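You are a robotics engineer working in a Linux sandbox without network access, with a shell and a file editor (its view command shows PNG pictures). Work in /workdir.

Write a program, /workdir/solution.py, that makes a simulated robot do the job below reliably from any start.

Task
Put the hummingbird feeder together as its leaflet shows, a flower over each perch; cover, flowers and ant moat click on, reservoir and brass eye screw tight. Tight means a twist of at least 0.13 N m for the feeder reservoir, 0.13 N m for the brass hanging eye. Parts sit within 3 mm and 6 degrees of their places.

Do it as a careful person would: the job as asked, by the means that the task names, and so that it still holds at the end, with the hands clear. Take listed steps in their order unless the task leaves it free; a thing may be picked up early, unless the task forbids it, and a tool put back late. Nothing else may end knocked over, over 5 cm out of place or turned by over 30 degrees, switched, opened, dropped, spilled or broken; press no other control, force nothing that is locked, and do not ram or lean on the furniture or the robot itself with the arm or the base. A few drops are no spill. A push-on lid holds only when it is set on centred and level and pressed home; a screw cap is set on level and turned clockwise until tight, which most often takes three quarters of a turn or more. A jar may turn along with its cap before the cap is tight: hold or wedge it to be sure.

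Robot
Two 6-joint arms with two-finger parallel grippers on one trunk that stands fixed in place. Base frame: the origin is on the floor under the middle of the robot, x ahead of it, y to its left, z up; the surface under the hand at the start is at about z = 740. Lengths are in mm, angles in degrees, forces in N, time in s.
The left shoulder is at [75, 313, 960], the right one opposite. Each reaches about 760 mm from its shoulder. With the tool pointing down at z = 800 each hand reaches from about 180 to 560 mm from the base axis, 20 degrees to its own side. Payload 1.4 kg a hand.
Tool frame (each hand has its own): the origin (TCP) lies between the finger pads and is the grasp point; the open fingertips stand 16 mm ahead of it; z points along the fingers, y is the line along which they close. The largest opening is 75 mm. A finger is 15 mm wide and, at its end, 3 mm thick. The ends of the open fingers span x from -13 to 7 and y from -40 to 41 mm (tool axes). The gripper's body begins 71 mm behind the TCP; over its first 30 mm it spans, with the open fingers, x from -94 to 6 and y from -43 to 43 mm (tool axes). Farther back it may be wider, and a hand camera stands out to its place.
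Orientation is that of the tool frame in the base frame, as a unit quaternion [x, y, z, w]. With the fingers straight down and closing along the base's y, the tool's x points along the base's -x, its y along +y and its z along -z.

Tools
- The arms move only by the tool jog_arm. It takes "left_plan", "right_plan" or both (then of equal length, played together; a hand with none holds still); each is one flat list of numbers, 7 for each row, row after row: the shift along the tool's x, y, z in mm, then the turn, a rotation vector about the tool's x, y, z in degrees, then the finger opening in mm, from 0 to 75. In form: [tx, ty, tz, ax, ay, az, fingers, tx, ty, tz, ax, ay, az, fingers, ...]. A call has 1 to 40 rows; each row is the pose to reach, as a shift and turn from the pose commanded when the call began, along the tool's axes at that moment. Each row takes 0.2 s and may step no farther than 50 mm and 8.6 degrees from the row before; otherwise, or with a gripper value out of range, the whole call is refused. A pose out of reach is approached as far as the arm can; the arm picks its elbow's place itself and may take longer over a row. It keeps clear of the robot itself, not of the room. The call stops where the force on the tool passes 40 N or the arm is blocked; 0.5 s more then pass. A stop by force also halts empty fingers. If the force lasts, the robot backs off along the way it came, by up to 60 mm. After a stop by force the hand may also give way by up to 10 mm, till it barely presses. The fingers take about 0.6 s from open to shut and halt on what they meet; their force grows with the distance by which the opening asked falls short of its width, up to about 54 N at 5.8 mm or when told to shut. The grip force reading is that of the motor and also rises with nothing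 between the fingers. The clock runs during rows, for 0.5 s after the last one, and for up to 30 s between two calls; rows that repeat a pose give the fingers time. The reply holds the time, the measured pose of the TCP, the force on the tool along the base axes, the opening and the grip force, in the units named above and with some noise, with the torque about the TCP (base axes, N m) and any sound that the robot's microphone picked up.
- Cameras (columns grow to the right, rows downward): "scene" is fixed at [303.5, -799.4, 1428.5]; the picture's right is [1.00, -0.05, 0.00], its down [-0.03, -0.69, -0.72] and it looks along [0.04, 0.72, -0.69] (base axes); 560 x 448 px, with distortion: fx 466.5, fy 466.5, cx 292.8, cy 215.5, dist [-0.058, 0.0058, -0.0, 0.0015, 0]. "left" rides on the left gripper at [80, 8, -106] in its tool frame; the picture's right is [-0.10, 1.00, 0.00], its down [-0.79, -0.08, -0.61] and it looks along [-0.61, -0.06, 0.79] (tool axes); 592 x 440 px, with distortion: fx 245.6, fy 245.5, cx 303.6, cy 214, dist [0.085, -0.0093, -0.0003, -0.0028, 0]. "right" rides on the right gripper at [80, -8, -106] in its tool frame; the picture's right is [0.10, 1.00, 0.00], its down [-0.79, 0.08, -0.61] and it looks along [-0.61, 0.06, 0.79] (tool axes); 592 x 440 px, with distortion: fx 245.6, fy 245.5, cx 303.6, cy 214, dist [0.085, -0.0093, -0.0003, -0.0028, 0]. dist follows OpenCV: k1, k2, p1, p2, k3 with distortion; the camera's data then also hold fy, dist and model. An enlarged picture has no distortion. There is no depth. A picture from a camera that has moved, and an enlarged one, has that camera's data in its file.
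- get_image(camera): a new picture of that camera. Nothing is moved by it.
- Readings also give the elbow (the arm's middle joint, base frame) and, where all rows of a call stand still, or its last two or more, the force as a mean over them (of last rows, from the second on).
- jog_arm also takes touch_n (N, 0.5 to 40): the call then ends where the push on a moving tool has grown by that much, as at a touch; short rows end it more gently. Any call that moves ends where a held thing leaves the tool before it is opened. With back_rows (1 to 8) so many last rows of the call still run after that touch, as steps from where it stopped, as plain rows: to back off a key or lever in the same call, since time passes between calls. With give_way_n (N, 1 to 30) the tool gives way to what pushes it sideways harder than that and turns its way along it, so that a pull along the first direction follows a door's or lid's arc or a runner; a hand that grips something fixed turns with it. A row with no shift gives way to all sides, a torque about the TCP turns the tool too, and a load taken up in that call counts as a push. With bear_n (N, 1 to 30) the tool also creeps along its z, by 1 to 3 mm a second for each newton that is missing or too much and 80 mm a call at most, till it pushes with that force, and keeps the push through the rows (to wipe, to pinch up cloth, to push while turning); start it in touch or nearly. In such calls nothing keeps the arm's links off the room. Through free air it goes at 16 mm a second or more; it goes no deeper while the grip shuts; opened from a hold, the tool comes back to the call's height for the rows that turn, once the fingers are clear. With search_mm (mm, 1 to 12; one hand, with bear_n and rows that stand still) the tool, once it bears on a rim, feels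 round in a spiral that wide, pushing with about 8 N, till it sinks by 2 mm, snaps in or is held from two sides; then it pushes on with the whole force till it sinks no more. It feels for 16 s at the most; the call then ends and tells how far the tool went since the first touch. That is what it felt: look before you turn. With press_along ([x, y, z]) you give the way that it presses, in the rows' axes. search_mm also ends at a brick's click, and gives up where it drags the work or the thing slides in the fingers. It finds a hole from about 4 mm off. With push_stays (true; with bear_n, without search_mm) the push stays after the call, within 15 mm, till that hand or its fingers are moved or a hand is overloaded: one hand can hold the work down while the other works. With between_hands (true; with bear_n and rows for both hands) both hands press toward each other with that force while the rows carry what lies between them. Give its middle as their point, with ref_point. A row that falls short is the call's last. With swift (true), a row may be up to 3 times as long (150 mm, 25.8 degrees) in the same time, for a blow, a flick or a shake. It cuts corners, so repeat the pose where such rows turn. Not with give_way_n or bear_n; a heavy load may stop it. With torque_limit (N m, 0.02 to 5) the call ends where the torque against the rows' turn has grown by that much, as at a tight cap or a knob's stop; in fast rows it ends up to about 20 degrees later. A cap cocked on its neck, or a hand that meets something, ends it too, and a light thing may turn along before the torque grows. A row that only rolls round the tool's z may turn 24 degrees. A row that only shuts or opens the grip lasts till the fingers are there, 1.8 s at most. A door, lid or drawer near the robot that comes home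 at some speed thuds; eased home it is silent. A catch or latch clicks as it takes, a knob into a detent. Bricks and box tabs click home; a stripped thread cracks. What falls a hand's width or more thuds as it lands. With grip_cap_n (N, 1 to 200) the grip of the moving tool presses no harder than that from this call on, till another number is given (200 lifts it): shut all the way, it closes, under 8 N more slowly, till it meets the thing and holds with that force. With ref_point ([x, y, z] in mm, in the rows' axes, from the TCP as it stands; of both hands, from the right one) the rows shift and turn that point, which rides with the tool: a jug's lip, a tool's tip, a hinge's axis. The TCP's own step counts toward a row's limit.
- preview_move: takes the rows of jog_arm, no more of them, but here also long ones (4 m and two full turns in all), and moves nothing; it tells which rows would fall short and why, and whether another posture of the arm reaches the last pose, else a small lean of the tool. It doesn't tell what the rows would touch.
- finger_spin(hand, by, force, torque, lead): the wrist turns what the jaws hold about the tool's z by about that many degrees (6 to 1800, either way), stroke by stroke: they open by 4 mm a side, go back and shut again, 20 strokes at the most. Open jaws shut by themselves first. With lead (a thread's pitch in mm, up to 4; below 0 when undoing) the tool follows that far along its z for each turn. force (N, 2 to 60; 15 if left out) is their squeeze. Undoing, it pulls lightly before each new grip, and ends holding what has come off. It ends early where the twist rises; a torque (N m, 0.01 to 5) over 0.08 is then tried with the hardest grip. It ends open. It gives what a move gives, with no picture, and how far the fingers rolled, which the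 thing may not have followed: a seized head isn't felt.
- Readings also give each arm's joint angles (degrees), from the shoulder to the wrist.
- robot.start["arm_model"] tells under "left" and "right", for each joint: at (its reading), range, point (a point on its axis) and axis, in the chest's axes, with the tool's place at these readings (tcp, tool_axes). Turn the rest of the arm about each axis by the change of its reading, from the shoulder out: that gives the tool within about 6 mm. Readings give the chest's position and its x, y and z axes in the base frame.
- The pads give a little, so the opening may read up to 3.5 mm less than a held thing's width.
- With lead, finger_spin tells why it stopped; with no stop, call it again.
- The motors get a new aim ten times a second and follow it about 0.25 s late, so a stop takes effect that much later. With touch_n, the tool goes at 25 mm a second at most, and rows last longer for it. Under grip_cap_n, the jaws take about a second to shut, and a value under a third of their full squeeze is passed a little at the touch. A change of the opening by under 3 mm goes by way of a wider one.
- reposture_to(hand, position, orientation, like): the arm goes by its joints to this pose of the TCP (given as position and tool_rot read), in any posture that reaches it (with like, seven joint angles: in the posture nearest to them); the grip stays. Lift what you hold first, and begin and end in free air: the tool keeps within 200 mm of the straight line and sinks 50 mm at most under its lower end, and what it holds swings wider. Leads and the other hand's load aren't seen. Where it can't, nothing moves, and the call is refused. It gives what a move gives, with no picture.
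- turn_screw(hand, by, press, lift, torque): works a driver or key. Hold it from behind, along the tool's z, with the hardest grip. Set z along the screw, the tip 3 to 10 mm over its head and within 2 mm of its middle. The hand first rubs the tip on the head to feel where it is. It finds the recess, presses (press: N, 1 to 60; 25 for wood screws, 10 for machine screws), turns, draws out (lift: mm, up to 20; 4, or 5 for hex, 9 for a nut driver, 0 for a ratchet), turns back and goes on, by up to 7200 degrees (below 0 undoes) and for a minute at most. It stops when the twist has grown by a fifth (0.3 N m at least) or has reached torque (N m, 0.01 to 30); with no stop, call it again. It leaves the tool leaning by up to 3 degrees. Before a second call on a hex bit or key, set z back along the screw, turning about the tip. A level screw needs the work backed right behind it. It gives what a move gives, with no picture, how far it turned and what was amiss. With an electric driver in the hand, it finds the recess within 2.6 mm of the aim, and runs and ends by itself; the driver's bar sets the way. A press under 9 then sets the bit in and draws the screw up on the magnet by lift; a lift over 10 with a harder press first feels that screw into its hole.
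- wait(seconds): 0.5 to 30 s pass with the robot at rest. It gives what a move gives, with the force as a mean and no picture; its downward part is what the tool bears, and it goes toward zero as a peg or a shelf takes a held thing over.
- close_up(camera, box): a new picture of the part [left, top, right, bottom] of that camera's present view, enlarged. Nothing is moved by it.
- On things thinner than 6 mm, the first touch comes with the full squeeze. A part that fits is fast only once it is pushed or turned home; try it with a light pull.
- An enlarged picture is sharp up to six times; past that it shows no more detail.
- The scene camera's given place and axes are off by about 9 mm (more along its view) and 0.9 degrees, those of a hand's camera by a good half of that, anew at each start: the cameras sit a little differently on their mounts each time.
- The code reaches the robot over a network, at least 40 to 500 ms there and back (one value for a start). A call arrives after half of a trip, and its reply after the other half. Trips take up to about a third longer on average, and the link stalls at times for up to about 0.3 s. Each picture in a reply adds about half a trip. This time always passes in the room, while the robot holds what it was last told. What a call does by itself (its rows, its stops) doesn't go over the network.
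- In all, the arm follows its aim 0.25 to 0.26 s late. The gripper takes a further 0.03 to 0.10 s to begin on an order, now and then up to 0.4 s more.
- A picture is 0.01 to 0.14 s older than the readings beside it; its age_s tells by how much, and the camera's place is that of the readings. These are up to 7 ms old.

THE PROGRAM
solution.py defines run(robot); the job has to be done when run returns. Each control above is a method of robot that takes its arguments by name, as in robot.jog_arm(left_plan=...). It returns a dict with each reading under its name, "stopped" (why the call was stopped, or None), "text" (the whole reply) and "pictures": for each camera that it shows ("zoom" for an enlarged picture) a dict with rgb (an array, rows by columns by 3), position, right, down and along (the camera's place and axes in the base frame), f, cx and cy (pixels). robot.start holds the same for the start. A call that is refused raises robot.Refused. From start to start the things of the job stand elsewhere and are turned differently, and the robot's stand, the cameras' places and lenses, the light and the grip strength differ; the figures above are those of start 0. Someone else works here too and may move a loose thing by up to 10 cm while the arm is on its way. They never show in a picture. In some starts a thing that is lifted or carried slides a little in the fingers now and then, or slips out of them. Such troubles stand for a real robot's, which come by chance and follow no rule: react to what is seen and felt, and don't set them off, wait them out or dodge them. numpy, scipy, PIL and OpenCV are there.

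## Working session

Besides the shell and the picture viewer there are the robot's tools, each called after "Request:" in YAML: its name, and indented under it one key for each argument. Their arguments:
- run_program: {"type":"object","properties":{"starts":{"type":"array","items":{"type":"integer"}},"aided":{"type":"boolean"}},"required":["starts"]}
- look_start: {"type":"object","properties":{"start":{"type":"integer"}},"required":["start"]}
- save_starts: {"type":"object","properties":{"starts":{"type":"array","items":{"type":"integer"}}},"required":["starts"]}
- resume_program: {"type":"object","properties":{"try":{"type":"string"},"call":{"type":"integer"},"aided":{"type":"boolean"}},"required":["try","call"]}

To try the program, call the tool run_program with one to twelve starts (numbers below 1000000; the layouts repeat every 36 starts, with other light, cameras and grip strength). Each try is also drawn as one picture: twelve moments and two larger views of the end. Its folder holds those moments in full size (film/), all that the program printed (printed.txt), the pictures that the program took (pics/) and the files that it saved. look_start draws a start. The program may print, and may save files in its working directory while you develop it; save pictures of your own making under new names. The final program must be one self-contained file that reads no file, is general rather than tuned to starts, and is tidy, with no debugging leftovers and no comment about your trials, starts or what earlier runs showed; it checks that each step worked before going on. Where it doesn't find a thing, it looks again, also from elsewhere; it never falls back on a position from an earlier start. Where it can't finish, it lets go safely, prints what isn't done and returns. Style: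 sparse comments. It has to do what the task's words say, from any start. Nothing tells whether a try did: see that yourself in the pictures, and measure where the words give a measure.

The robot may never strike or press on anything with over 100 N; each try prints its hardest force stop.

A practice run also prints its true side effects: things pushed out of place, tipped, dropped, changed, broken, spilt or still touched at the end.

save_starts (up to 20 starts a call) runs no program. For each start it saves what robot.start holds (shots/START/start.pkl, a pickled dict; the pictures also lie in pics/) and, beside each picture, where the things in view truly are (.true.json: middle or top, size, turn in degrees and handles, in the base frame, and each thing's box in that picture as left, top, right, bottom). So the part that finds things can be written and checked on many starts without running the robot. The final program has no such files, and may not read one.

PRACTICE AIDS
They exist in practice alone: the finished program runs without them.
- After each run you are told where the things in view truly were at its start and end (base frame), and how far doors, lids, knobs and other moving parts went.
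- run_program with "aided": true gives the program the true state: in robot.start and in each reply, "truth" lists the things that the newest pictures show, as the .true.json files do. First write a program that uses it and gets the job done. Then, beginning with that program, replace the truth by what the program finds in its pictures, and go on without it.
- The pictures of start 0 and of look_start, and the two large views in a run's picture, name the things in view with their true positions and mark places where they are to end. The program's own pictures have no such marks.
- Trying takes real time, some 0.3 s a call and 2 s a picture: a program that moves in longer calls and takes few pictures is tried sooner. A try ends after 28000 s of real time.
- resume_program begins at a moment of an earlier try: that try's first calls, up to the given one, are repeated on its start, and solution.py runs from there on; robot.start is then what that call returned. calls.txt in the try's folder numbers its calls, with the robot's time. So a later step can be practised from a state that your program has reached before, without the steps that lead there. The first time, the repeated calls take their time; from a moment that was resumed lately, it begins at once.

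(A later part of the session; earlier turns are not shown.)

Request:
run_program:
  starts: [730,778,804,843,880,918,956,995,1032,1069,1107,1145]

```text
start 730: the program ran to its end; ended at 1487 s after 1004 calls; force stops 0; side effects: none; picture: runs/054_start730/film.png
truly, at the start (base frame, mm): feeder base middle [357.0, -62.0, 754.0], turned 29.0 degrees; perch middle [341.0, -381.0, 747.0], turned 104.0 degrees; perch middle [311.0, -289.0, 747.0], turned -128.0 degrees; perch middle [492.0, -519.0, 751.0], turned 169.0 degrees; perch middle [244.0, -348.0, 747.0], turned -174.0 degrees; rubber gasket middle [479.0, 332.0, 743.0], turned -58.0 degrees; feeder cover middle [328.0, 152.0, 756.0], turned -76.0 degrees; feeder flower middle [523.0, 5.0, 750.0], turned -129.0 degrees; feeder flower middle [247.0, -286.0, 750.0], turned -167.0 degrees; feeder flower middle [536.0, -71.0, 750.0], turned -159.0 degrees; feeder flower middle [428.0, -451.0, 757.0], turned -100.0 degrees; feeder reservoir middle [308.0, 302.0, 802.0], turned 42.0 degrees; ant moat middle [600.0, 249.0, 761.0], turned -33.0 degrees; brass hanging eye middle [508.0, 68.0, 761.0], turned -33.0 degrees; bottle stand middle [485.0, 150.0, 748.0], turned -90.0 degrees; drying board middle [488.0, -367.0, 749.0], turned -100.0 degrees
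truly, at the end (base frame, mm): feeder base middle [326.0, 3.0, 754.0], turned 10.0 degrees; perch middle [409.0, 17.0, 757.0], turned 10.0 degrees; perch middle [242.0, -12.0, 757.0], turned -170.0 degrees; perch middle [311.0, 86.0, 757.0], turned 100.0 degrees; perch middle [340.0, -81.0, 757.0], turned -80.0 degrees; rubber gasket middle [326.0, 2.0, 778.0], turned -150.0 degrees; feeder cover middle [326.0, 3.0, 778.0], turned -79.0 degrees; feeder flower middle [333.0, -38.0, 775.0], turned 130.0 degrees; feeder flower middle [366.0, 10.0, 775.0], turned -79.0 degrees; feeder flower middle [318.0, 43.0, 775.0], turned 11.0 degrees; feeder flower middle [285.0, -5.0, 775.0], turned -99.0 degrees; feeder reservoir middle [326.0, 3.0, 843.0], turned -46.0 degrees; ant moat middle [326.0, 3.0, 917.0], turned -145.0 degrees; brass hanging eye middle [326.0, 3.0, 951.0], turned -97.0 degrees; drying board middle [488.0, -366.0, 749.0], turned -100.0 degrees
Starting over from a new look: the perch slipped out of the fingers
The feeder is assembled.

start 778: the program ran to its end; ended at 1429 s after 1138 calls; force stops 0; side effects: none; picture: runs/054_start778/film.png
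truly, at the start (base frame, mm): feeder base middle [417.0, 110.0, 754.0], turned 102.0 degrees; perch middle [599.0, 88.0, 747.0], turned -146.0 degrees; perch middle [465.0, -34.0, 751.0], turned -84.0 degrees; perch middle [608.0, -76.0, 747.0], turned 77.0 degrees; perch middle [286.0, -216.0, 747.0], turned 121.0 degrees; rubber gasket middle [562.0, 196.0, 743.0], turned 61.0 degrees; feeder cover middle [363.0, 295.0, 756.0], turned 97.0 degrees; feeder flower middle [349.0, -14.0, 750.0], turned 173.0 degrees; feeder flower middle [416.0, -383.0, 750.0], turned -83.0 degrees; feeder flower middle [313.0, -132.0, 750.0], turned 58.0 degrees; feeder flower middle [575.0, -210.0, 750.0], turned 156.0 degrees; feeder reservoir middle [416.0, 552.0, 802.0], turned -88.0 degrees; ant moat middle [478.0, 433.0, 761.0], turned 41.0 degrees; brass hanging eye middle [634.0, 485.0, 761.0], turned -163.0 degrees; drying board middle [445.0, -185.0, 749.0], turned -90.0 degrees; bottle stand middle [535.0, 300.0, 748.0], turned -90.0 degrees
truly, at the end (base frame, mm): feeder base middle [410.0, 108.0, 754.0], turned 21.0 degrees; perch middle [441.0, 29.0, 757.0], turned -69.0 degrees; perch middle [331.0, 78.0, 757.0], turned -159.0 degrees; perch middle [490.0, 138.0, 757.0], turned 21.0 degrees; perch middle [380.0, 188.0, 757.0], turned 111.0 degrees; rubber gasket middle [411.0, 108.0, 778.0], turned -23.0 degrees; feeder cover middle [410.0, 108.0, 778.0], turned -159.0 degrees; feeder flower middle [396.0, 147.0, 775.0], turned 61.0 degrees; feeder flower middle [425.0, 70.0, 775.0], turned -80.0 degrees; feeder flower middle [449.0, 123.0, 775.0], turned 51.0 degrees; feeder flower middle [372.0, 94.0, 775.0], turned 171.0 degrees; feeder reservoir middle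 [410.0, 108.0, 843.0], turned -20.0 degrees; ant moat middle [410.0, 108.0, 917.0], turned -24.0 degrees; brass hanging eye middle [410.0, 108.0, 951.0], turned 109.0 degrees; bottle stand middle [535.0, 300.0, 748.0], turned -90.0 degrees; drying board middle [445.0, -185.0, 749.0], turned -90.0 degrees
Starting over from a new look: the reservoir is not where it was
The feeder is assembled.

start 804: the program ran to its end; ended at 1582 s after 1028 calls; force stops 0; side effects: none; picture: runs/054_start804/film.png
truly, at the start (base frame, mm): feeder base middle [574.0, -142.0, 754.0], turned 5.0 degrees; perch middle [664.0, -352.0, 747.0], turned 117.0 degrees; perch middle [649.0, -450.0, 747.0], turned -162.0 degrees; perch middle [396.0, -207.0, 747.0], turned -45.0 degrees; perch middle [309.0, -527.0, 747.0], turned 175.0 degrees; rubber gasket middle [341.0, 200.0, 743.0], turned -10.0 degrees; feeder cover middle [396.0, -8.0, 756.0], turned -175.0 degrees; feeder flower middle [331.0, -434.0, 750.0], turned -169.0 degrees; feeder flower middle [557.0, -267.0, 750.0], turned 168.0 degrees; feeder flower middle [298.0, -115.0, 750.0], turned 22.0 degrees; feeder flower middle [320.0, -351.0, 750.0], turned 102.0 degrees; feeder reservoir middle [536.0, -8.0, 802.0], turned 168.0 degrees; ant moat middle [533.0, 300.0, 761.0], turned -12.0 degrees; brass hanging eye middle [491.0, 180.0, 761.0], turned 133.0 degrees; drying board middle [445.0, -385.0, 749.0], turned -90.0 degrees; bottle stand middle [535.0, 100.0, 748.0], turned -90.0 degrees
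truly, at the end (base frame, mm): feeder base middle [336.0, 50.0, 754.0], turned 121.0 degrees; perch middle [293.0, 123.0, 757.0], turned 121.0 degrees; perch middle [264.0, 6.0, 757.0], turned -149.0 degrees; perch middle [409.0, 95.0, 757.0], turned 31.0 degrees; perch middle [380.0, -23.0, 757.0], turned -59.0 degrees; rubber gasket middle [336.0, 50.0, 778.0], turned 83.0 degrees; feeder cover middle [336.0, 50.0, 778.0], turned -148.0 degrees; feeder flower middle [371.0, 72.0, 775.0], turned -138.0 degrees; feeder flower middle [358.0, 16.0, 775.0], turned -168.0 degrees; feeder flower middle [302.0, 28.0, 775.0], turned -18.0 degrees; feeder flower middle [315.0, 85.0, 775.0], turned -168.0 degrees; feeder reservoir middle [336.0, 50.0, 843.0], turned 120.0 degrees; ant moat middle [336.0, 50.0, 917.0], turned -85.0 degrees; brass hanging eye middle [336.0, 50.0, 951.0], turned 110.0 degrees; drying board middle [445.0, -385.0, 749.0], turned -90.0 degrees
Starting over from a new look: the base slipped out of the fingers
The feeder is assembled.

start 843: the program ran to its end; ended at 1169 s after 961 calls; force stops 0; side effects: none; picture: runs/054_start843/film.png
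truly, at the start (base frame, mm): feeder base middle [468.0, -11.0, 754.0], turned 11.0 degrees; perch middle [416.0, 125.0, 747.0], turned -121.0 degrees; perch middle [626.0, -218.0, 747.0], turned 113.0 degrees; perch middle [462.0, -473.0, 747.0], turned 27.0 degrees; perch middle [357.0, -273.0, 747.0], turned -68.0 degrees; rubber gasket middle [396.0, 430.0, 743.0], turned 80.0 degrees; feeder cover middle [439.0, 288.0, 756.0], turned -155.0 degrees; feeder flower middle [598.0, -57.0, 750.0], turned 154.0 degrees; feeder flower middle [334.0, -54.0, 750.0], turned 167.0 degrees; feeder flower middle [357.0, -187.0, 750.0], turned 23.0 degrees; feeder flower middle [638.0, -492.0, 750.0], turned 21.0 degrees; feeder reservoir middle [673.0, 5.0, 802.0], turned 106.0 degrees; ant moat middle [635.0, 292.0, 761.0], turned 42.0 degrees; brass hanging eye middle [597.0, 84.0, 761.0], turned -37.0 degrees; drying board middle [495.0, -285.0, 749.0], turned -90.0 degrees; bottle stand middle [585.0, 200.0, 748.0], turned -90.0 degrees
truly, at the end (base frame, mm): feeder base middle [386.0, 82.0, 754.0], turned -92.0 degrees; perch middle [471.0, 79.0, 757.0], turned -3.0 degrees; perch middle [302.0, 85.0, 757.0], turned 178.0 degrees; perch middle [390.0, 167.0, 757.0], turned 88.0 degrees; perch middle [383.0, -3.0, 757.0], turned -92.0 degrees; rubber gasket middle [387.0, 82.0, 778.0], turned 70.0 degrees; feeder cover middle [386.0, 82.0, 778.0], turned -94.0 degrees; feeder flower middle [346.0, 85.0, 775.0], turned 105.0 degrees; feeder flower middle [383.0, 41.0, 775.0], turned 136.0 degrees; feeder flower middle [390.0, 123.0, 775.0], turned 55.0 degrees; feeder flower middle [427.0, 79.0, 775.0], turned 26.0 degrees; feeder reservoir middle [386.0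, 82.0, 843.0], turned -30.0 degrees; ant moat middle [386.0, 82.0, 917.0], turned -84.0 degrees; brass hanging eye middle [386.0, 82.0, 951.0], turned -121.0 degrees; drying board middle [495.0, -285.0, 749.0], turned -90.0 degrees
The feeder is assembled.

start 880: the program ran to its end; ended at 1052 s after 877 calls; force stops 0; side effects: none; picture: runs/054_start880/film.png
truly, at the start (base frame, mm): feeder base middle [362.0, 79.0, 754.0], turned 97.0 degrees; perch middle [529.0, 115.0, 747.0], turned 142.0 degrees; perch middle [247.0, -322.0, 747.0], turned -159.0 degrees; perch middle [560.0, -436.0, 747.0], turned -37.0 degrees; perch middle [344.0, -81.0, 747.0], turned -113.0 degrees; rubber gasket middle [273.0, 432.0, 743.0], turned 176.0 degrees; feeder cover middle [323.0, 260.0, 756.0], turned 79.0 degrees; feeder flower middle [556.0, -189.0, 750.0], turned -103.0 degrees; feeder flower middle [293.0, -41.0, 750.0], turned -83.0 degrees; feeder flower middle [275.0, -141.0, 750.0], turned -54.0 degrees; feeder flower middle [310.0, -425.0, 750.0], turned -51.0 degrees; feeder reservoir middle [488.0, 355.0, 802.0], turned -74.0 degrees; ant moat middle [439.0, 434.0, 761.0], turned 172.0 degrees; brass hanging eye middle [219.0, 141.0, 761.0], turned 171.0 degrees; bottle stand middle [485.0, 250.0, 748.0], turned -90.0 degrees; drying board middle [395.0, -235.0, 749.0], turned -90.0 degrees
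truly, at the end (base frame, mm): feeder base middle [376.0, 75.0, 754.0], turned 69.0 degrees; perch middle [407.0, 153.0, 758.0], turned 67.0 degrees; perch middle [297.0, 106.0, 757.0], turned 159.0 degrees; perch middle [455.0, 44.0, 757.0], turned -21.0 degrees; perch middle [345.0, -5.0, 757.0], turned -111.0 degrees; rubber gasket middle [376.0, 75.0, 778.0], turned -8.0 degrees; feeder cover middle [376.0, 75.0, 778.0], turned 69.0 degrees; feeder flower middle [414.0, 60.0, 775.0], turned -131.0 degrees; feeder flower middle [338.0, 89.0, 775.0], turned -131.0 degrees; feeder flower middle [361.0, 36.0, 775.0], turned 119.0 degrees; feeder flower middle [391.0, 113.0, 775.0], turned 99.0 degrees; feeder reservoir middle [376.0, 75.0, 843.0], turned -153.0 degrees; ant moat middle [376.0, 75.0, 917.0], turned 82.0 degrees; brass hanging eye middle [376.0, 75.0, 951.0], turned -79.0 degrees; drying board middle [395.0, -235.0, 749.0], turned -90.0 degrees; bottle stand middle [485.0, 250.0, 748.0], turned -90.0 degrees
The feeder is assembled.

start 918: the program ran to its end; ended at 1418 s after 1177 calls; force stops 0; side effects: none; picture: runs/054_start918/film.png
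truly, at the start (base frame, mm): feeder base middle [392.0, 95.0, 754.0], turned -87.0 degrees; perch middle [510.0, -114.0, 747.0], turned 163.0 degrees; perch middle [232.0, -163.0, 747.0], turned 57.0 degrees; perch middle [268.0, 7.0, 747.0], turned 55.0 degrees; perch middle [450.0, -394.0, 747.0], turned -159.0 degrees; rubber gasket middle [198.0, 101.0, 743.0], turned -37.0 degrees; feeder cover middle [248.0, 348.0, 756.0], turned -144.0 degrees; feeder flower middle [555.0, 36.0, 750.0], turned 62.0 degrees; feeder flower middle [528.0, -354.0, 750.0], turned -103.0 degrees; feeder flower middle [525.0, -50.0, 750.0], turned -69.0 degrees; feeder flower middle [189.0, -256.0, 750.0], turned -8.0 degrees; feeder reservoir middle [420.0, 397.0, 802.0], turned 148.0 degrees; ant moat middle [337.0, 544.0, 761.0], turned -102.0 degrees; brass hanging eye middle [508.0, 419.0, 761.0], turned 109.0 degrees; drying board middle [345.0, -185.0, 749.0], turned -90.0 degrees; bottle stand middle [435.0, 300.0, 748.0], turned -90.0 degrees
truly, at the end (base frame, mm): feeder base middle [364.0, 124.0, 754.0], turned -111.0 degrees; perch middle [284.0, 154.0, 757.0], turned 159.0 degrees; perch middle [394.0, 203.0, 757.0], turned 69.0 degrees; perch middle [333.0, 44.0, 757.0], turned -111.0 degrees; perch middle [443.0, 93.0, 757.0], turned -21.0 degrees; rubber gasket middle [364.0, 124.0, 778.0], turned -158.0 degrees; feeder cover middle [364.0, 124.0, 778.0], turned 158.0 degrees; feeder flower middle [402.0, 108.0, 775.0], turned -32.0 degrees; feeder flower middle [326.0, 139.0, 775.0], turned -73.0 degrees; feeder flower middle [348.0, 86.0, 775.0], turned -63.0 degrees; feeder flower middle [379.0, 162.0, 775.0], turned -142.0 degrees; feeder reservoir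 middle [364.0, 124.0, 843.0], turned 56.0 degrees; ant moat middle [364.0, 124.0, 917.0], turned 169.0 degrees; brass hanging eye middle [364.0, 124.0, 951.0], turned 36.0 degrees; bottle stand middle [435.0, 300.0, 748.0], turned -90.0 degrees; drying board middle [345.0, -185.0, 749.0], turned -90.0 degrees
Starting over from a new look: the flower is not where it was
Starting over from a new look: no way was found to take the flower
Starting over from a new look: the flower is not where it was
Starting over from a new look: the flower is not where it was
Starting over from a new look: the gasket is not where it was
The feeder is assembled.

start 956: the program ran to its end; ended at 1163 s after 965 calls; force stops 0; side effects: none; picture: runs/054_start956/film.png
truly, at the start (base frame, mm): feeder base middle [478.0, -6.0, 754.0], turned -93.0 degrees; perch middle [349.0, 25.0, 747.0], turned -26.0 degrees; perch middle [600.0, -258.0, 747.0], turned 86.0 degrees; perch middle [530.0, -223.0, 754.0], turned -122.0 degrees; perch middle [584.0, -366.0, 747.0], turned -178.0 degrees; rubber gasket middle [476.0, 224.0, 743.0], turned 76.0 degrees; feeder cover middle [360.0, 164.0, 756.0], turned 101.0 degrees; feeder flower middle [388.0, -164.0, 750.0], turned 118.0 degrees; feeder flower middle [595.0, -67.0, 750.0], turned 40.0 degrees; feeder flower middle [287.0, -86.0, 750.0], turned 155.0 degrees; feeder flower middle [600.0, -126.0, 750.0], turned 88.0 degrees; feeder reservoir middle [679.0, 194.0, 802.0], turned 137.0 degrees; ant moat middle [426.0, 370.0, 761.0], turned 81.0 degrees; brass hanging eye middle [520.0, 375.0, 761.0], turned -40.0 degrees; drying board middle [445.0, -335.0, 749.0], turned -90.0 degrees; bottle stand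 middle [535.0, 150.0, 748.0], turned -90.0 degrees
truly, at the end (base frame, mm): feeder base middle [339.0, 29.0, 754.0], turned 91.0 degrees; perch middle [341.0, -56.0, 757.0], turned -89.0 degrees; perch middle [424.0, 31.0, 757.0], turned 1.0 degrees; perch middle [254.0, 27.0, 757.0], turned -179.0 degrees; perch middle [337.0, 114.0, 757.0], turned 91.0 degrees; rubber gasket middle [339.0, 29.0, 778.0], turned -161.0 degrees; feeder cover middle [339.0, 29.0, 778.0], turned 92.0 degrees; feeder flower middle [338.0, 70.0, 775.0], turned 162.0 degrees; feeder flower middle [380.0, 31.0, 775.0], turned 12.0 degrees; feeder flower middle [341.0, -12.0, 775.0], turned -18.0 degrees; feeder flower middle [298.0, 28.0, 775.0], turned 92.0 degrees; feeder reservoir middle [339.0, 29.0, 843.0], turned 109.0 degrees; ant moat middle [339.0, 29.0, 917.0], turned -25.0 degrees; brass hanging eye middle [339.0, 29.0, 951.0], turned -167.0 degrees; drying board middle [445.0, -335.0, 749.0], turned -90.0 degrees
The feeder is assembled.

start 995: the program ran to its end; ended at 1408 s after 981 calls; force stops 0; side effects: none; picture: runs/054_start995/film.png
truly, at the start (base frame, mm): feeder base middle [409.0, -8.0, 754.0], turned 25.0 degrees; perch middle [547.0, -396.0, 747.0], turned -103.0 degrees; perch middle [651.0, -166.0, 747.0], turned -39.0 degrees; perch middle [281.0, -398.0, 747.0], turned 163.0 degrees; perch middle [330.0, -230.0, 751.0], turned -180.0 degrees; rubber gasket middle [277.0, 128.0, 743.0], turned 91.0 degrees; feeder cover middle [378.0, 246.0, 756.0], turned -154.0 degrees; feeder flower middle [556.0, 115.0, 750.0], turned -59.0 degrees; feeder flower middle [561.0, -115.0, 750.0], turned 79.0 degrees; feeder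 flower middle [590.0, -329.0, 750.0], turned -168.0 degrees; feeder flower middle [309.0, -325.0, 750.0], turned 98.0 degrees; feeder reservoir middle [628.0, 124.0, 802.0], turned 145.0 degrees; ant moat middle [339.0, 407.0, 761.0], turned -117.0 degrees; brass hanging eye middle [253.0, 238.0, 761.0], turned 38.0 degrees; drying board middle [431.0, -270.0, 749.0], turned -90.0 degrees; bottle stand middle [535.0, 200.0, 748.0], turned -90.0 degrees
truly, at the end (base frame, mm): feeder base middle [343.0, 15.0, 754.0], turned 11.0 degrees; perch middle [259.0, 0.0, 757.0], turned -169.0 degrees; perch middle [358.0, -68.0, 757.0], turned -79.0 degrees; perch middle [426.0, 31.0, 757.0], turned 11.0 degrees; perch middle [327.0, 99.0, 757.0], turned 101.0 degrees; rubber gasket middle [343.0, 15.0, 778.0], turned 25.0 degrees; feeder cover middle [343.0, 15.0, 778.0], turned 100.0 degrees; feeder flower middle [302.0, 9.0, 775.0], turned -100.0 degrees; feeder flower middle [336.0, 56.0, 775.0], turned -90.0 degrees; feeder flower middle [349.0, -25.0, 775.0], turned 8.0 degrees; feeder flower middle [383.0, 22.0, 775.0], turned 18.0 degrees; feeder reservoir middle [343.0, 15.0, 843.0], turned 101.0 degrees; ant moat middle [343.0, 15.0, 917.0], turned -173.0 degrees; brass hanging eye middle [343.0, 15.0, 951.0], turned -105.0 degrees; drying board middle [432.0, -270.0, 749.0], turned -90.0 degrees; bottle stand middle [535.0, 200.0, 748.0], turned -90.0 degrees
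The feeder is assembled.

start 1032: the program ran to its end; ended at 1076 s after 936 calls; force stops 0; side effects: none; picture: runs/054_start1032/film.png
truly, at the start (base frame, mm): feeder base middle [381.0, 42.0, 754.0], turned 177.0 degrees; perch middle [561.0, -208.0, 747.0], turned 165.0 degrees; perch middle [253.0, -209.0, 747.0], turned -23.0 degrees; perch middle [262.0, -338.0, 747.0], turned -48.0 degrees; perch middle [522.0, -284.0, 747.0], turned 138.0 degrees; rubber gasket middle [561.0, 191.0, 743.0], turned 76.0 degrees; feeder cover middle [342.0, 236.0, 756.0], turned -17.0 degrees; feeder flower middle [253.0, 25.0, 750.0], turned 9.0 degrees; feeder flower middle [254.0, -135.0, 750.0], turned 5.0 degrees; feeder flower middle [481.0, -153.0, 749.0], turned -81.0 degrees; feeder flower middle [250.0, -26.0, 750.0], turned 82.0 degrees; feeder reservoir middle [269.0, 472.0, 802.0], turned 107.0 degrees; ant moat middle [546.0, 368.0, 761.0], turned 171.0 degrees; brass hanging eye middle [365.0, 387.0, 761.0], turned -65.0 degrees; drying board middle [395.0, -235.0, 749.0], turned -90.0 degrees; bottle stand middle [485.0, 250.0, 748.0], turned -90.0 degrees
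truly, at the end (base frame, mm): feeder base middle [380.0, 92.0, 754.0], turned 12.0 degrees; perch middle [463.0, 109.0, 757.0], turned 12.0 degrees; perch middle [362.0, 175.0, 757.0], turned 102.0 degrees; perch middle [397.0, 9.0, 757.0], turned -78.0 degrees; perch middle [296.0, 75.0, 757.0], turned -169.0 degrees; rubber gasket middle [380.0, 92.0, 778.0], turned 57.0 degrees; feeder cover middle [380.0, 92.0, 778.0], turned 11.0 degrees; feeder flower middle [339.0, 84.0, 775.0], turned -19.0 degrees; feeder flower middle [387.0, 52.0, 775.0], turned -149.0 degrees; feeder flower middle [420.0, 99.0, 775.0], turned -59.0 degrees; feeder flower middle [372.0, 132.0, 775.0], turned 50.0 degrees; feeder reservoir middle [380.0, 92.0, 843.0], turned -4.0 degrees; ant moat middle [380.0, 92.0, 917.0], turned 78.0 degrees; brass hanging eye middle [380.0, 92.0, 951.0], turned -165.0 degrees; drying board middle [394.0, -235.0, 749.0], turned -90.0 degrees; bottle stand middle [485.0, 250.0, 748.0], turned -90.0 degrees
The feeder is assembled.

start 1069: the program ran to its end; ended at 1521 s after 1259 calls; force stops 0; side effects: none; picture: runs/054_start1069/film.png
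truly, at the start (base frame, mm): feeder base middle [568.0, -38.0, 754.0], turned 95.0 degrees; perch middle [367.0, -137.0, 747.0], turned 64.0 degrees; perch middle [663.0, -261.0, 747.0], turned 172.0 degrees; perch middle [470.0, -541.0, 747.0], turned 167.0 degrees; perch middle [649.0, -210.0, 747.0], turned -178.0 degrees; rubber gasket middle [512.0, 369.0, 743.0], turned 11.0 degrees; feeder cover middle [369.0, 146.0, 756.0], turned -71.0 degrees; feeder flower middle [320.0, -50.0, 750.0], turned -74.0 degrees; feeder flower middle [424.0, -101.0, 750.0], turned -179.0 degrees; feeder flower middle [557.0, -171.0, 750.0], turned 52.0 degrees; feeder flower middle [351.0, -284.0, 750.0], turned 88.0 degrees; feeder reservoir middle [560.0, 142.0, 802.0], turned 30.0 degrees; ant moat middle [470.0, 284.0, 761.0], turned -67.0 degrees; brass hanging eye middle [644.0, 307.0, 761.0], turned -136.0 degrees; bottle stand middle [509.0, 106.0, 748.0], turned -96.0 degrees; drying board middle [495.0, -335.0, 749.0], turned -90.0 degrees
truly, at the end (base frame, mm): feeder base middle [381.0, 394.0, 754.0], turned 170.0 degrees; perch middle [465.0, 379.0, 757.0], turned -10.0 degrees; perch middle [297.0, 410.0, 757.0], turned 170.0 degrees; perch middle [396.0, 478.0, 757.0], turned 80.0 degrees; perch middle [366.0, 311.0, 757.0], turned -100.0 degrees; rubber gasket middle [382.0, 394.0, 778.0], turned 169.0 degrees; feeder cover middle [381.0, 394.0, 778.0], turned -102.0 degrees; feeder flower middle [372.0, 354.0, 775.0], turned -12.0 degrees; feeder flower middle [389.0, 434.0, 775.0], turned -52.0 degrees; feeder flower middle [421.0, 386.0, 775.0], turned 99.0 degrees; feeder flower middle [341.0, 403.0, 775.0], turned -161.0 degrees; feeder reservoir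 middle [381.0, 394.0, 843.0], turned 40.0 degrees; ant moat middle [381.0, 394.0, 917.0], turned -70.0 degrees; brass hanging eye middle [381.0, 394.0, 951.0], turned -103.0 degrees; drying board middle [495.0, -335.0, 749.0], turned -90.0 degrees
Starting over from a new look: the perch did not find its hole
Starting over from a new look: the perch slipped out of the fingers
The feeder is assembled.

start 1107: the program ran to its end; ended at 1119 s after 987 calls; force stops 0; side effects: none; picture: runs/054_start1107/film.png
truly, at the start (base frame, mm): feeder base middle [527.0, -38.0, 754.0], turned 84.0 degrees; perch middle [341.0, -259.0, 747.0], turned 86.0 degrees; perch middle [318.0, -184.0, 747.0], turned -55.0 degrees; perch middle [456.0, -505.0, 747.0], turned -159.0 degrees; perch middle [374.0, -115.0, 747.0], turned 110.0 degrees; rubber gasket middle [390.0, 198.0, 743.0], turned 100.0 degrees; feeder cover middle [324.0, 11.0, 756.0], turned 106.0 degrees; feeder flower middle [298.0, -116.0, 750.0], turned -166.0 degrees; feeder flower middle [584.0, -204.0, 750.0], turned -111.0 degrees; feeder flower middle [364.0, -352.0, 749.0], turned 59.0 degrees; feeder flower middle [340.0, -461.0, 750.0], turned 9.0 degrees; feeder reservoir middle [385.0, 134.0, 802.0], turned 176.0 degrees; ant moat middle [612.0, 267.0, 761.0], turned 140.0 degrees; brass hanging eye middle [604.0, 113.0, 761.0], turned 102.0 degrees; drying board middle [452.0, -317.0, 749.0], turned -88.0 degrees; bottle stand middle [535.0, 150.0, 748.0], turned -90.0 degrees
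truly, at the end (base frame, mm): feeder base middle [339.0, 54.0, 754.0], turned -142.0 degrees; perch middle [286.0, 121.0, 757.0], turned 128.0 degrees; perch middle [391.0, -12.0, 757.0], turned -52.0 degrees; perch middle [272.0, 2.0, 757.0], turned -142.0 degrees; perch middle [406.0, 107.0, 757.0], turned 38.0 degrees; rubber gasket middle [338.0, 55.0, 778.0], turned 46.0 degrees; feeder cover middle [339.0, 54.0, 778.0], turned -144.0 degrees; feeder flower middle [306.0, 30.0, 775.0], turned 166.0 degrees; feeder flower middle [363.0, 21.0, 775.0], turned -164.0 degrees; feeder flower middle [314.0, 87.0, 775.0], turned 56.0 degrees; feeder flower middle [372.0, 78.0, 775.0], turned 46.0 degrees; feeder reservoir middle [339.0, 54.0, 843.0], turned 106.0 degrees; ant moat middle [339.0, 54.0, 917.0], turned 61.0 degrees; brass hanging eye middle [339.0, 54.0, 951.0], turned 48.0 degrees; drying board middle [452.0, -317.0, 749.0], turned -88.0 degrees
Starting over from a new look: the perch slipped out of the fingers
Starting over from a new look: the base is not where it was
The feeder is assembled.

start 1145: the program ran to its end; ended at 1509 s after 1315 calls; force stops 0; side effects: none; picture: runs/054_start1145/film.png
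truly, at the start (base frame, mm): feeder base middle [451.0, -19.0, 754.0], turned 66.0 degrees; perch middle [349.0, -172.0, 747.0], turned 20.0 degrees; perch middle [495.0, 147.0, 747.0], turned 105.0 degrees; perch middle [560.0, -436.0, 751.0], turned 18.0 degrees; perch middle [628.0, -170.0, 747.0], turned -86.0 degrees; rubber gasket middle [610.0, 77.0, 743.0], turned -152.0 degrees; feeder cover middle [421.0, 276.0, 756.0], turned -62.0 degrees; feeder flower middle [359.0, -336.0, 750.0], turned 94.0 degrees; feeder flower middle [345.0, -233.0, 750.0], turned -172.0 degrees; feeder flower middle [397.0, -452.0, 750.0], turned 133.0 degrees; feeder flower middle [590.0, -309.0, 749.0], turned 70.0 degrees; feeder reservoir middle [559.0, 408.0, 802.0], turned -164.0 degrees; ant moat middle [649.0, 295.0, 761.0], turned -88.0 degrees; brass hanging eye middle [744.0, 289.0, 761.0], turned -66.0 degrees; drying board middle [495.0, -285.0, 749.0], turned -90.0 degrees; bottle stand middle [585.0, 200.0, 748.0], turned -90.0 degrees
truly, at the end (base frame, mm): feeder base middle [376.0, 27.0, 754.0], turned 57.0 degrees; perch middle [447.0, -19.0, 757.0], turned -34.0 degrees; perch middle [304.0, 73.0, 757.0], turned 147.0 degrees; perch middle [422.0, 98.0, 757.0], turned 57.0 degrees; perch middle [330.0, -44.0, 757.0], turned -123.0 degrees; rubber gasket middle [377.0, 27.0, 778.0], turned 176.0 degrees; feeder cover middle [376.0, 27.0, 778.0], turned 57.0 degrees; feeder flower middle [341.0, 49.0, 775.0], turned -123.0 degrees; feeder flower middle [354.0, -7.0, 775.0], turned -72.0 degrees; feeder flower middle [410.0, 5.0, 775.0], turned 158.0 degrees; feeder flower middle [398.0, 62.0, 775.0], turned -113.0 degrees; feeder reservoir middle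 [376.0, 27.0, 843.0], turned 105.0 degrees; ant moat middle [376.0, 27.0, 917.0], turned 159.0 degrees; brass hanging eye middle [376.0, 27.0, 951.0], turned -170.0 degrees; drying board middle [495.0, -285.0, 749.0], turned -90.0 degrees
Starting over from a new look: the perch did not find its hole
The feeder is assembled.
```

View /workdir/runs/054_start804/film.png

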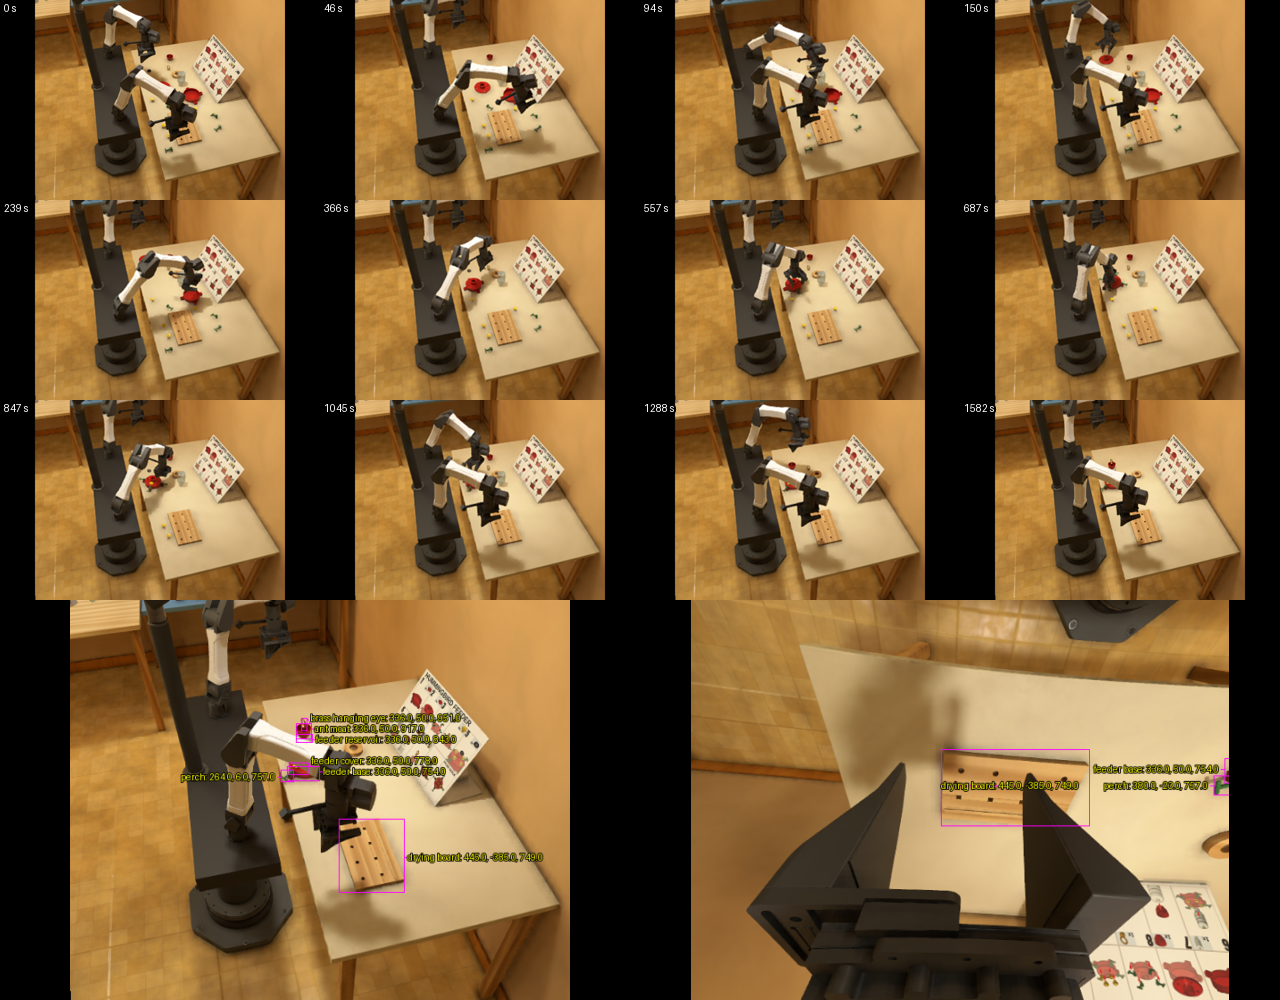

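View /workdir/runs/054_start1145/film.png

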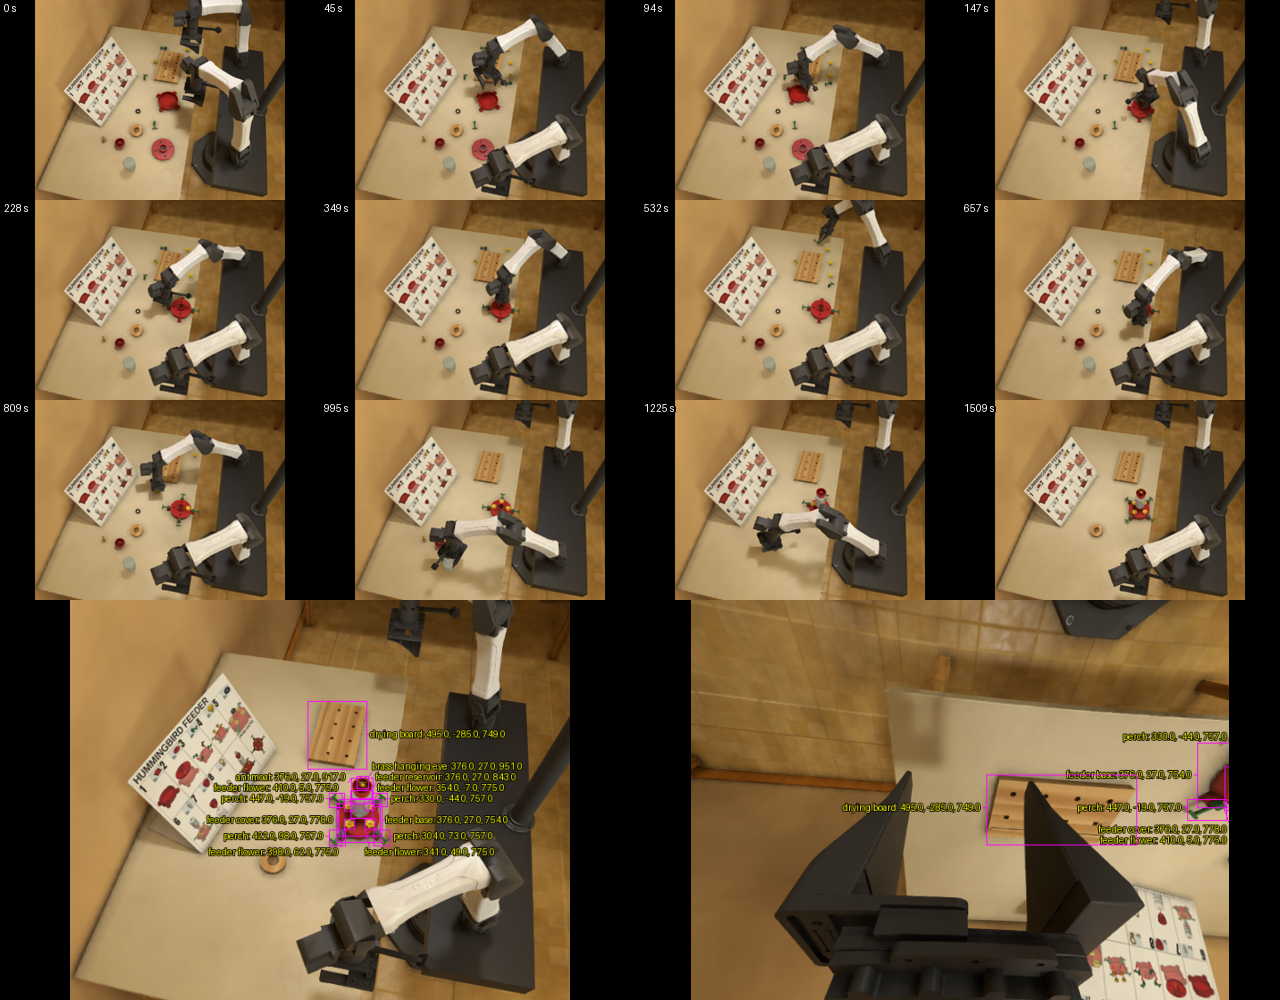

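```bash
cd /workdir; cmp solution.py runs/054_start1145/solution.py && echo "same as the file that ran"; head -22 solution.py; echo ...; grep -n "open(\|DEV\|truth\|pickle\|imwrite\|imread\|print(" solution.py; echo ...; grep -n "#" solution.py | cut -c1-170
```

```text
same as the file that ran
"""Assembles the hummingbird feeder in the order of its leaflet.

Lengths are in mm and angles in degrees. A pose is a 4 x 4 matrix in the base frame.
"""
import collections
import contextlib
import functools
import itertools
import re

import cv2
import numpy as np
from scipy import ndimage
from scipy.spatial import ConvexHull
from scipy.spatial.transform import Rotation

TABLE = 740.0
UP = np.array([0.0, 0.0, 1.0])
DOWN = np.diag([-1.0, 1.0, -1.0])
HANDS = ("left", "right")
norm, inv = np.linalg.norm, np.linalg.inv

...
406:    def open(self):
2747:                print("Starting over from a new look:", trouble)
2752:        print("Not done: " + ", ".join(undone) if undone else "The feeder is assembled.")
...
24:# ---------------------------------------------------------------- poses
103:# ---------------------------------------------------------------- shapes
224:# ---------------------------------------------------------------- the parts
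317:# The turn about its own axis after which a part looks the same; 0 for any turn.
320:# The steps in which a part may be turned on its seat.
322:# Screwing tends to drag the cover clockwise, so it goes on turned this far the other way.
324:# What each part goes on, and where.
334:# How far above its seat a part meets the rim of its hole.
345:# ---------------------------------------------------------------- pictures
347:# Pixel centres lie at whole numbers, and a coloured edge is found this many pixels inside the true one.
350:# For each colour: a mix of red, green and blue that the table lacks, and its least share of the brightness.
360:# The range of log(blue / green), and the most of log(red / green).
485:        # A wall seen at a glancing angle mirrors the table, so the colour may end at either of its edges.
578:# ---------------------------------------------------------------- kinematics
580:# The left arm; the right one is its mirror image. Per joint: the step to it, its axis and its sense.
644:# ---------------------------------------------------------------- the arms
646:# Per joint, in degrees: how far it trails its command, its least step, its play and its sag per N m.
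652:# Spread of what differs from start to start: joint offsets, camera mount, shoulder mount.
897:# ---------------------------------------------------------------- what is where
1010:# ---------------------------------------------------------------- finding things
1012:# How each part may lie on the table, and how it may be propped up: then with the height of its origin.
1023:# How a part may be let go so that it falls into one of those rests.
1298:# ---------------------------------------------------------------- room and reach
1300:# The balls (x, y, z, radius) of the hand that come nearest to the robot's trunk.
1474:# ---------------------------------------------------------------- grasps
1476:# Where the pads meet a part, its width there, the depths in the fingers, a cost, and the least and the most lean.
1480:# What a grasp costs that is only good for moving a part, and what it costs to set a part down on its way.
1658:# ---------------------------------------------------------------- places on the table
1733:# ---------------------------------------------------------------- looking
1735:# The places of the tool from which an arm surveys its half of the table: x, y and lean.
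2106:# ---------------------------------------------------------------- handling
2108:# By how much a part may turn about its own axis as the fingers close on it.
2309:# ---------------------------------------------------------------- the job
2311:# How deep a part must sink to have found its hole, the push that it may need for that, and those that take it home.
2314:# A thread's pitch, its whole turn, the push and the twist that tighten it, and the opening between strokes.
2317:# Where a fingertip may press a part home: radius and height.
2487:            # A part that has clicked on would take the whole feeder along if it were set aside.
```

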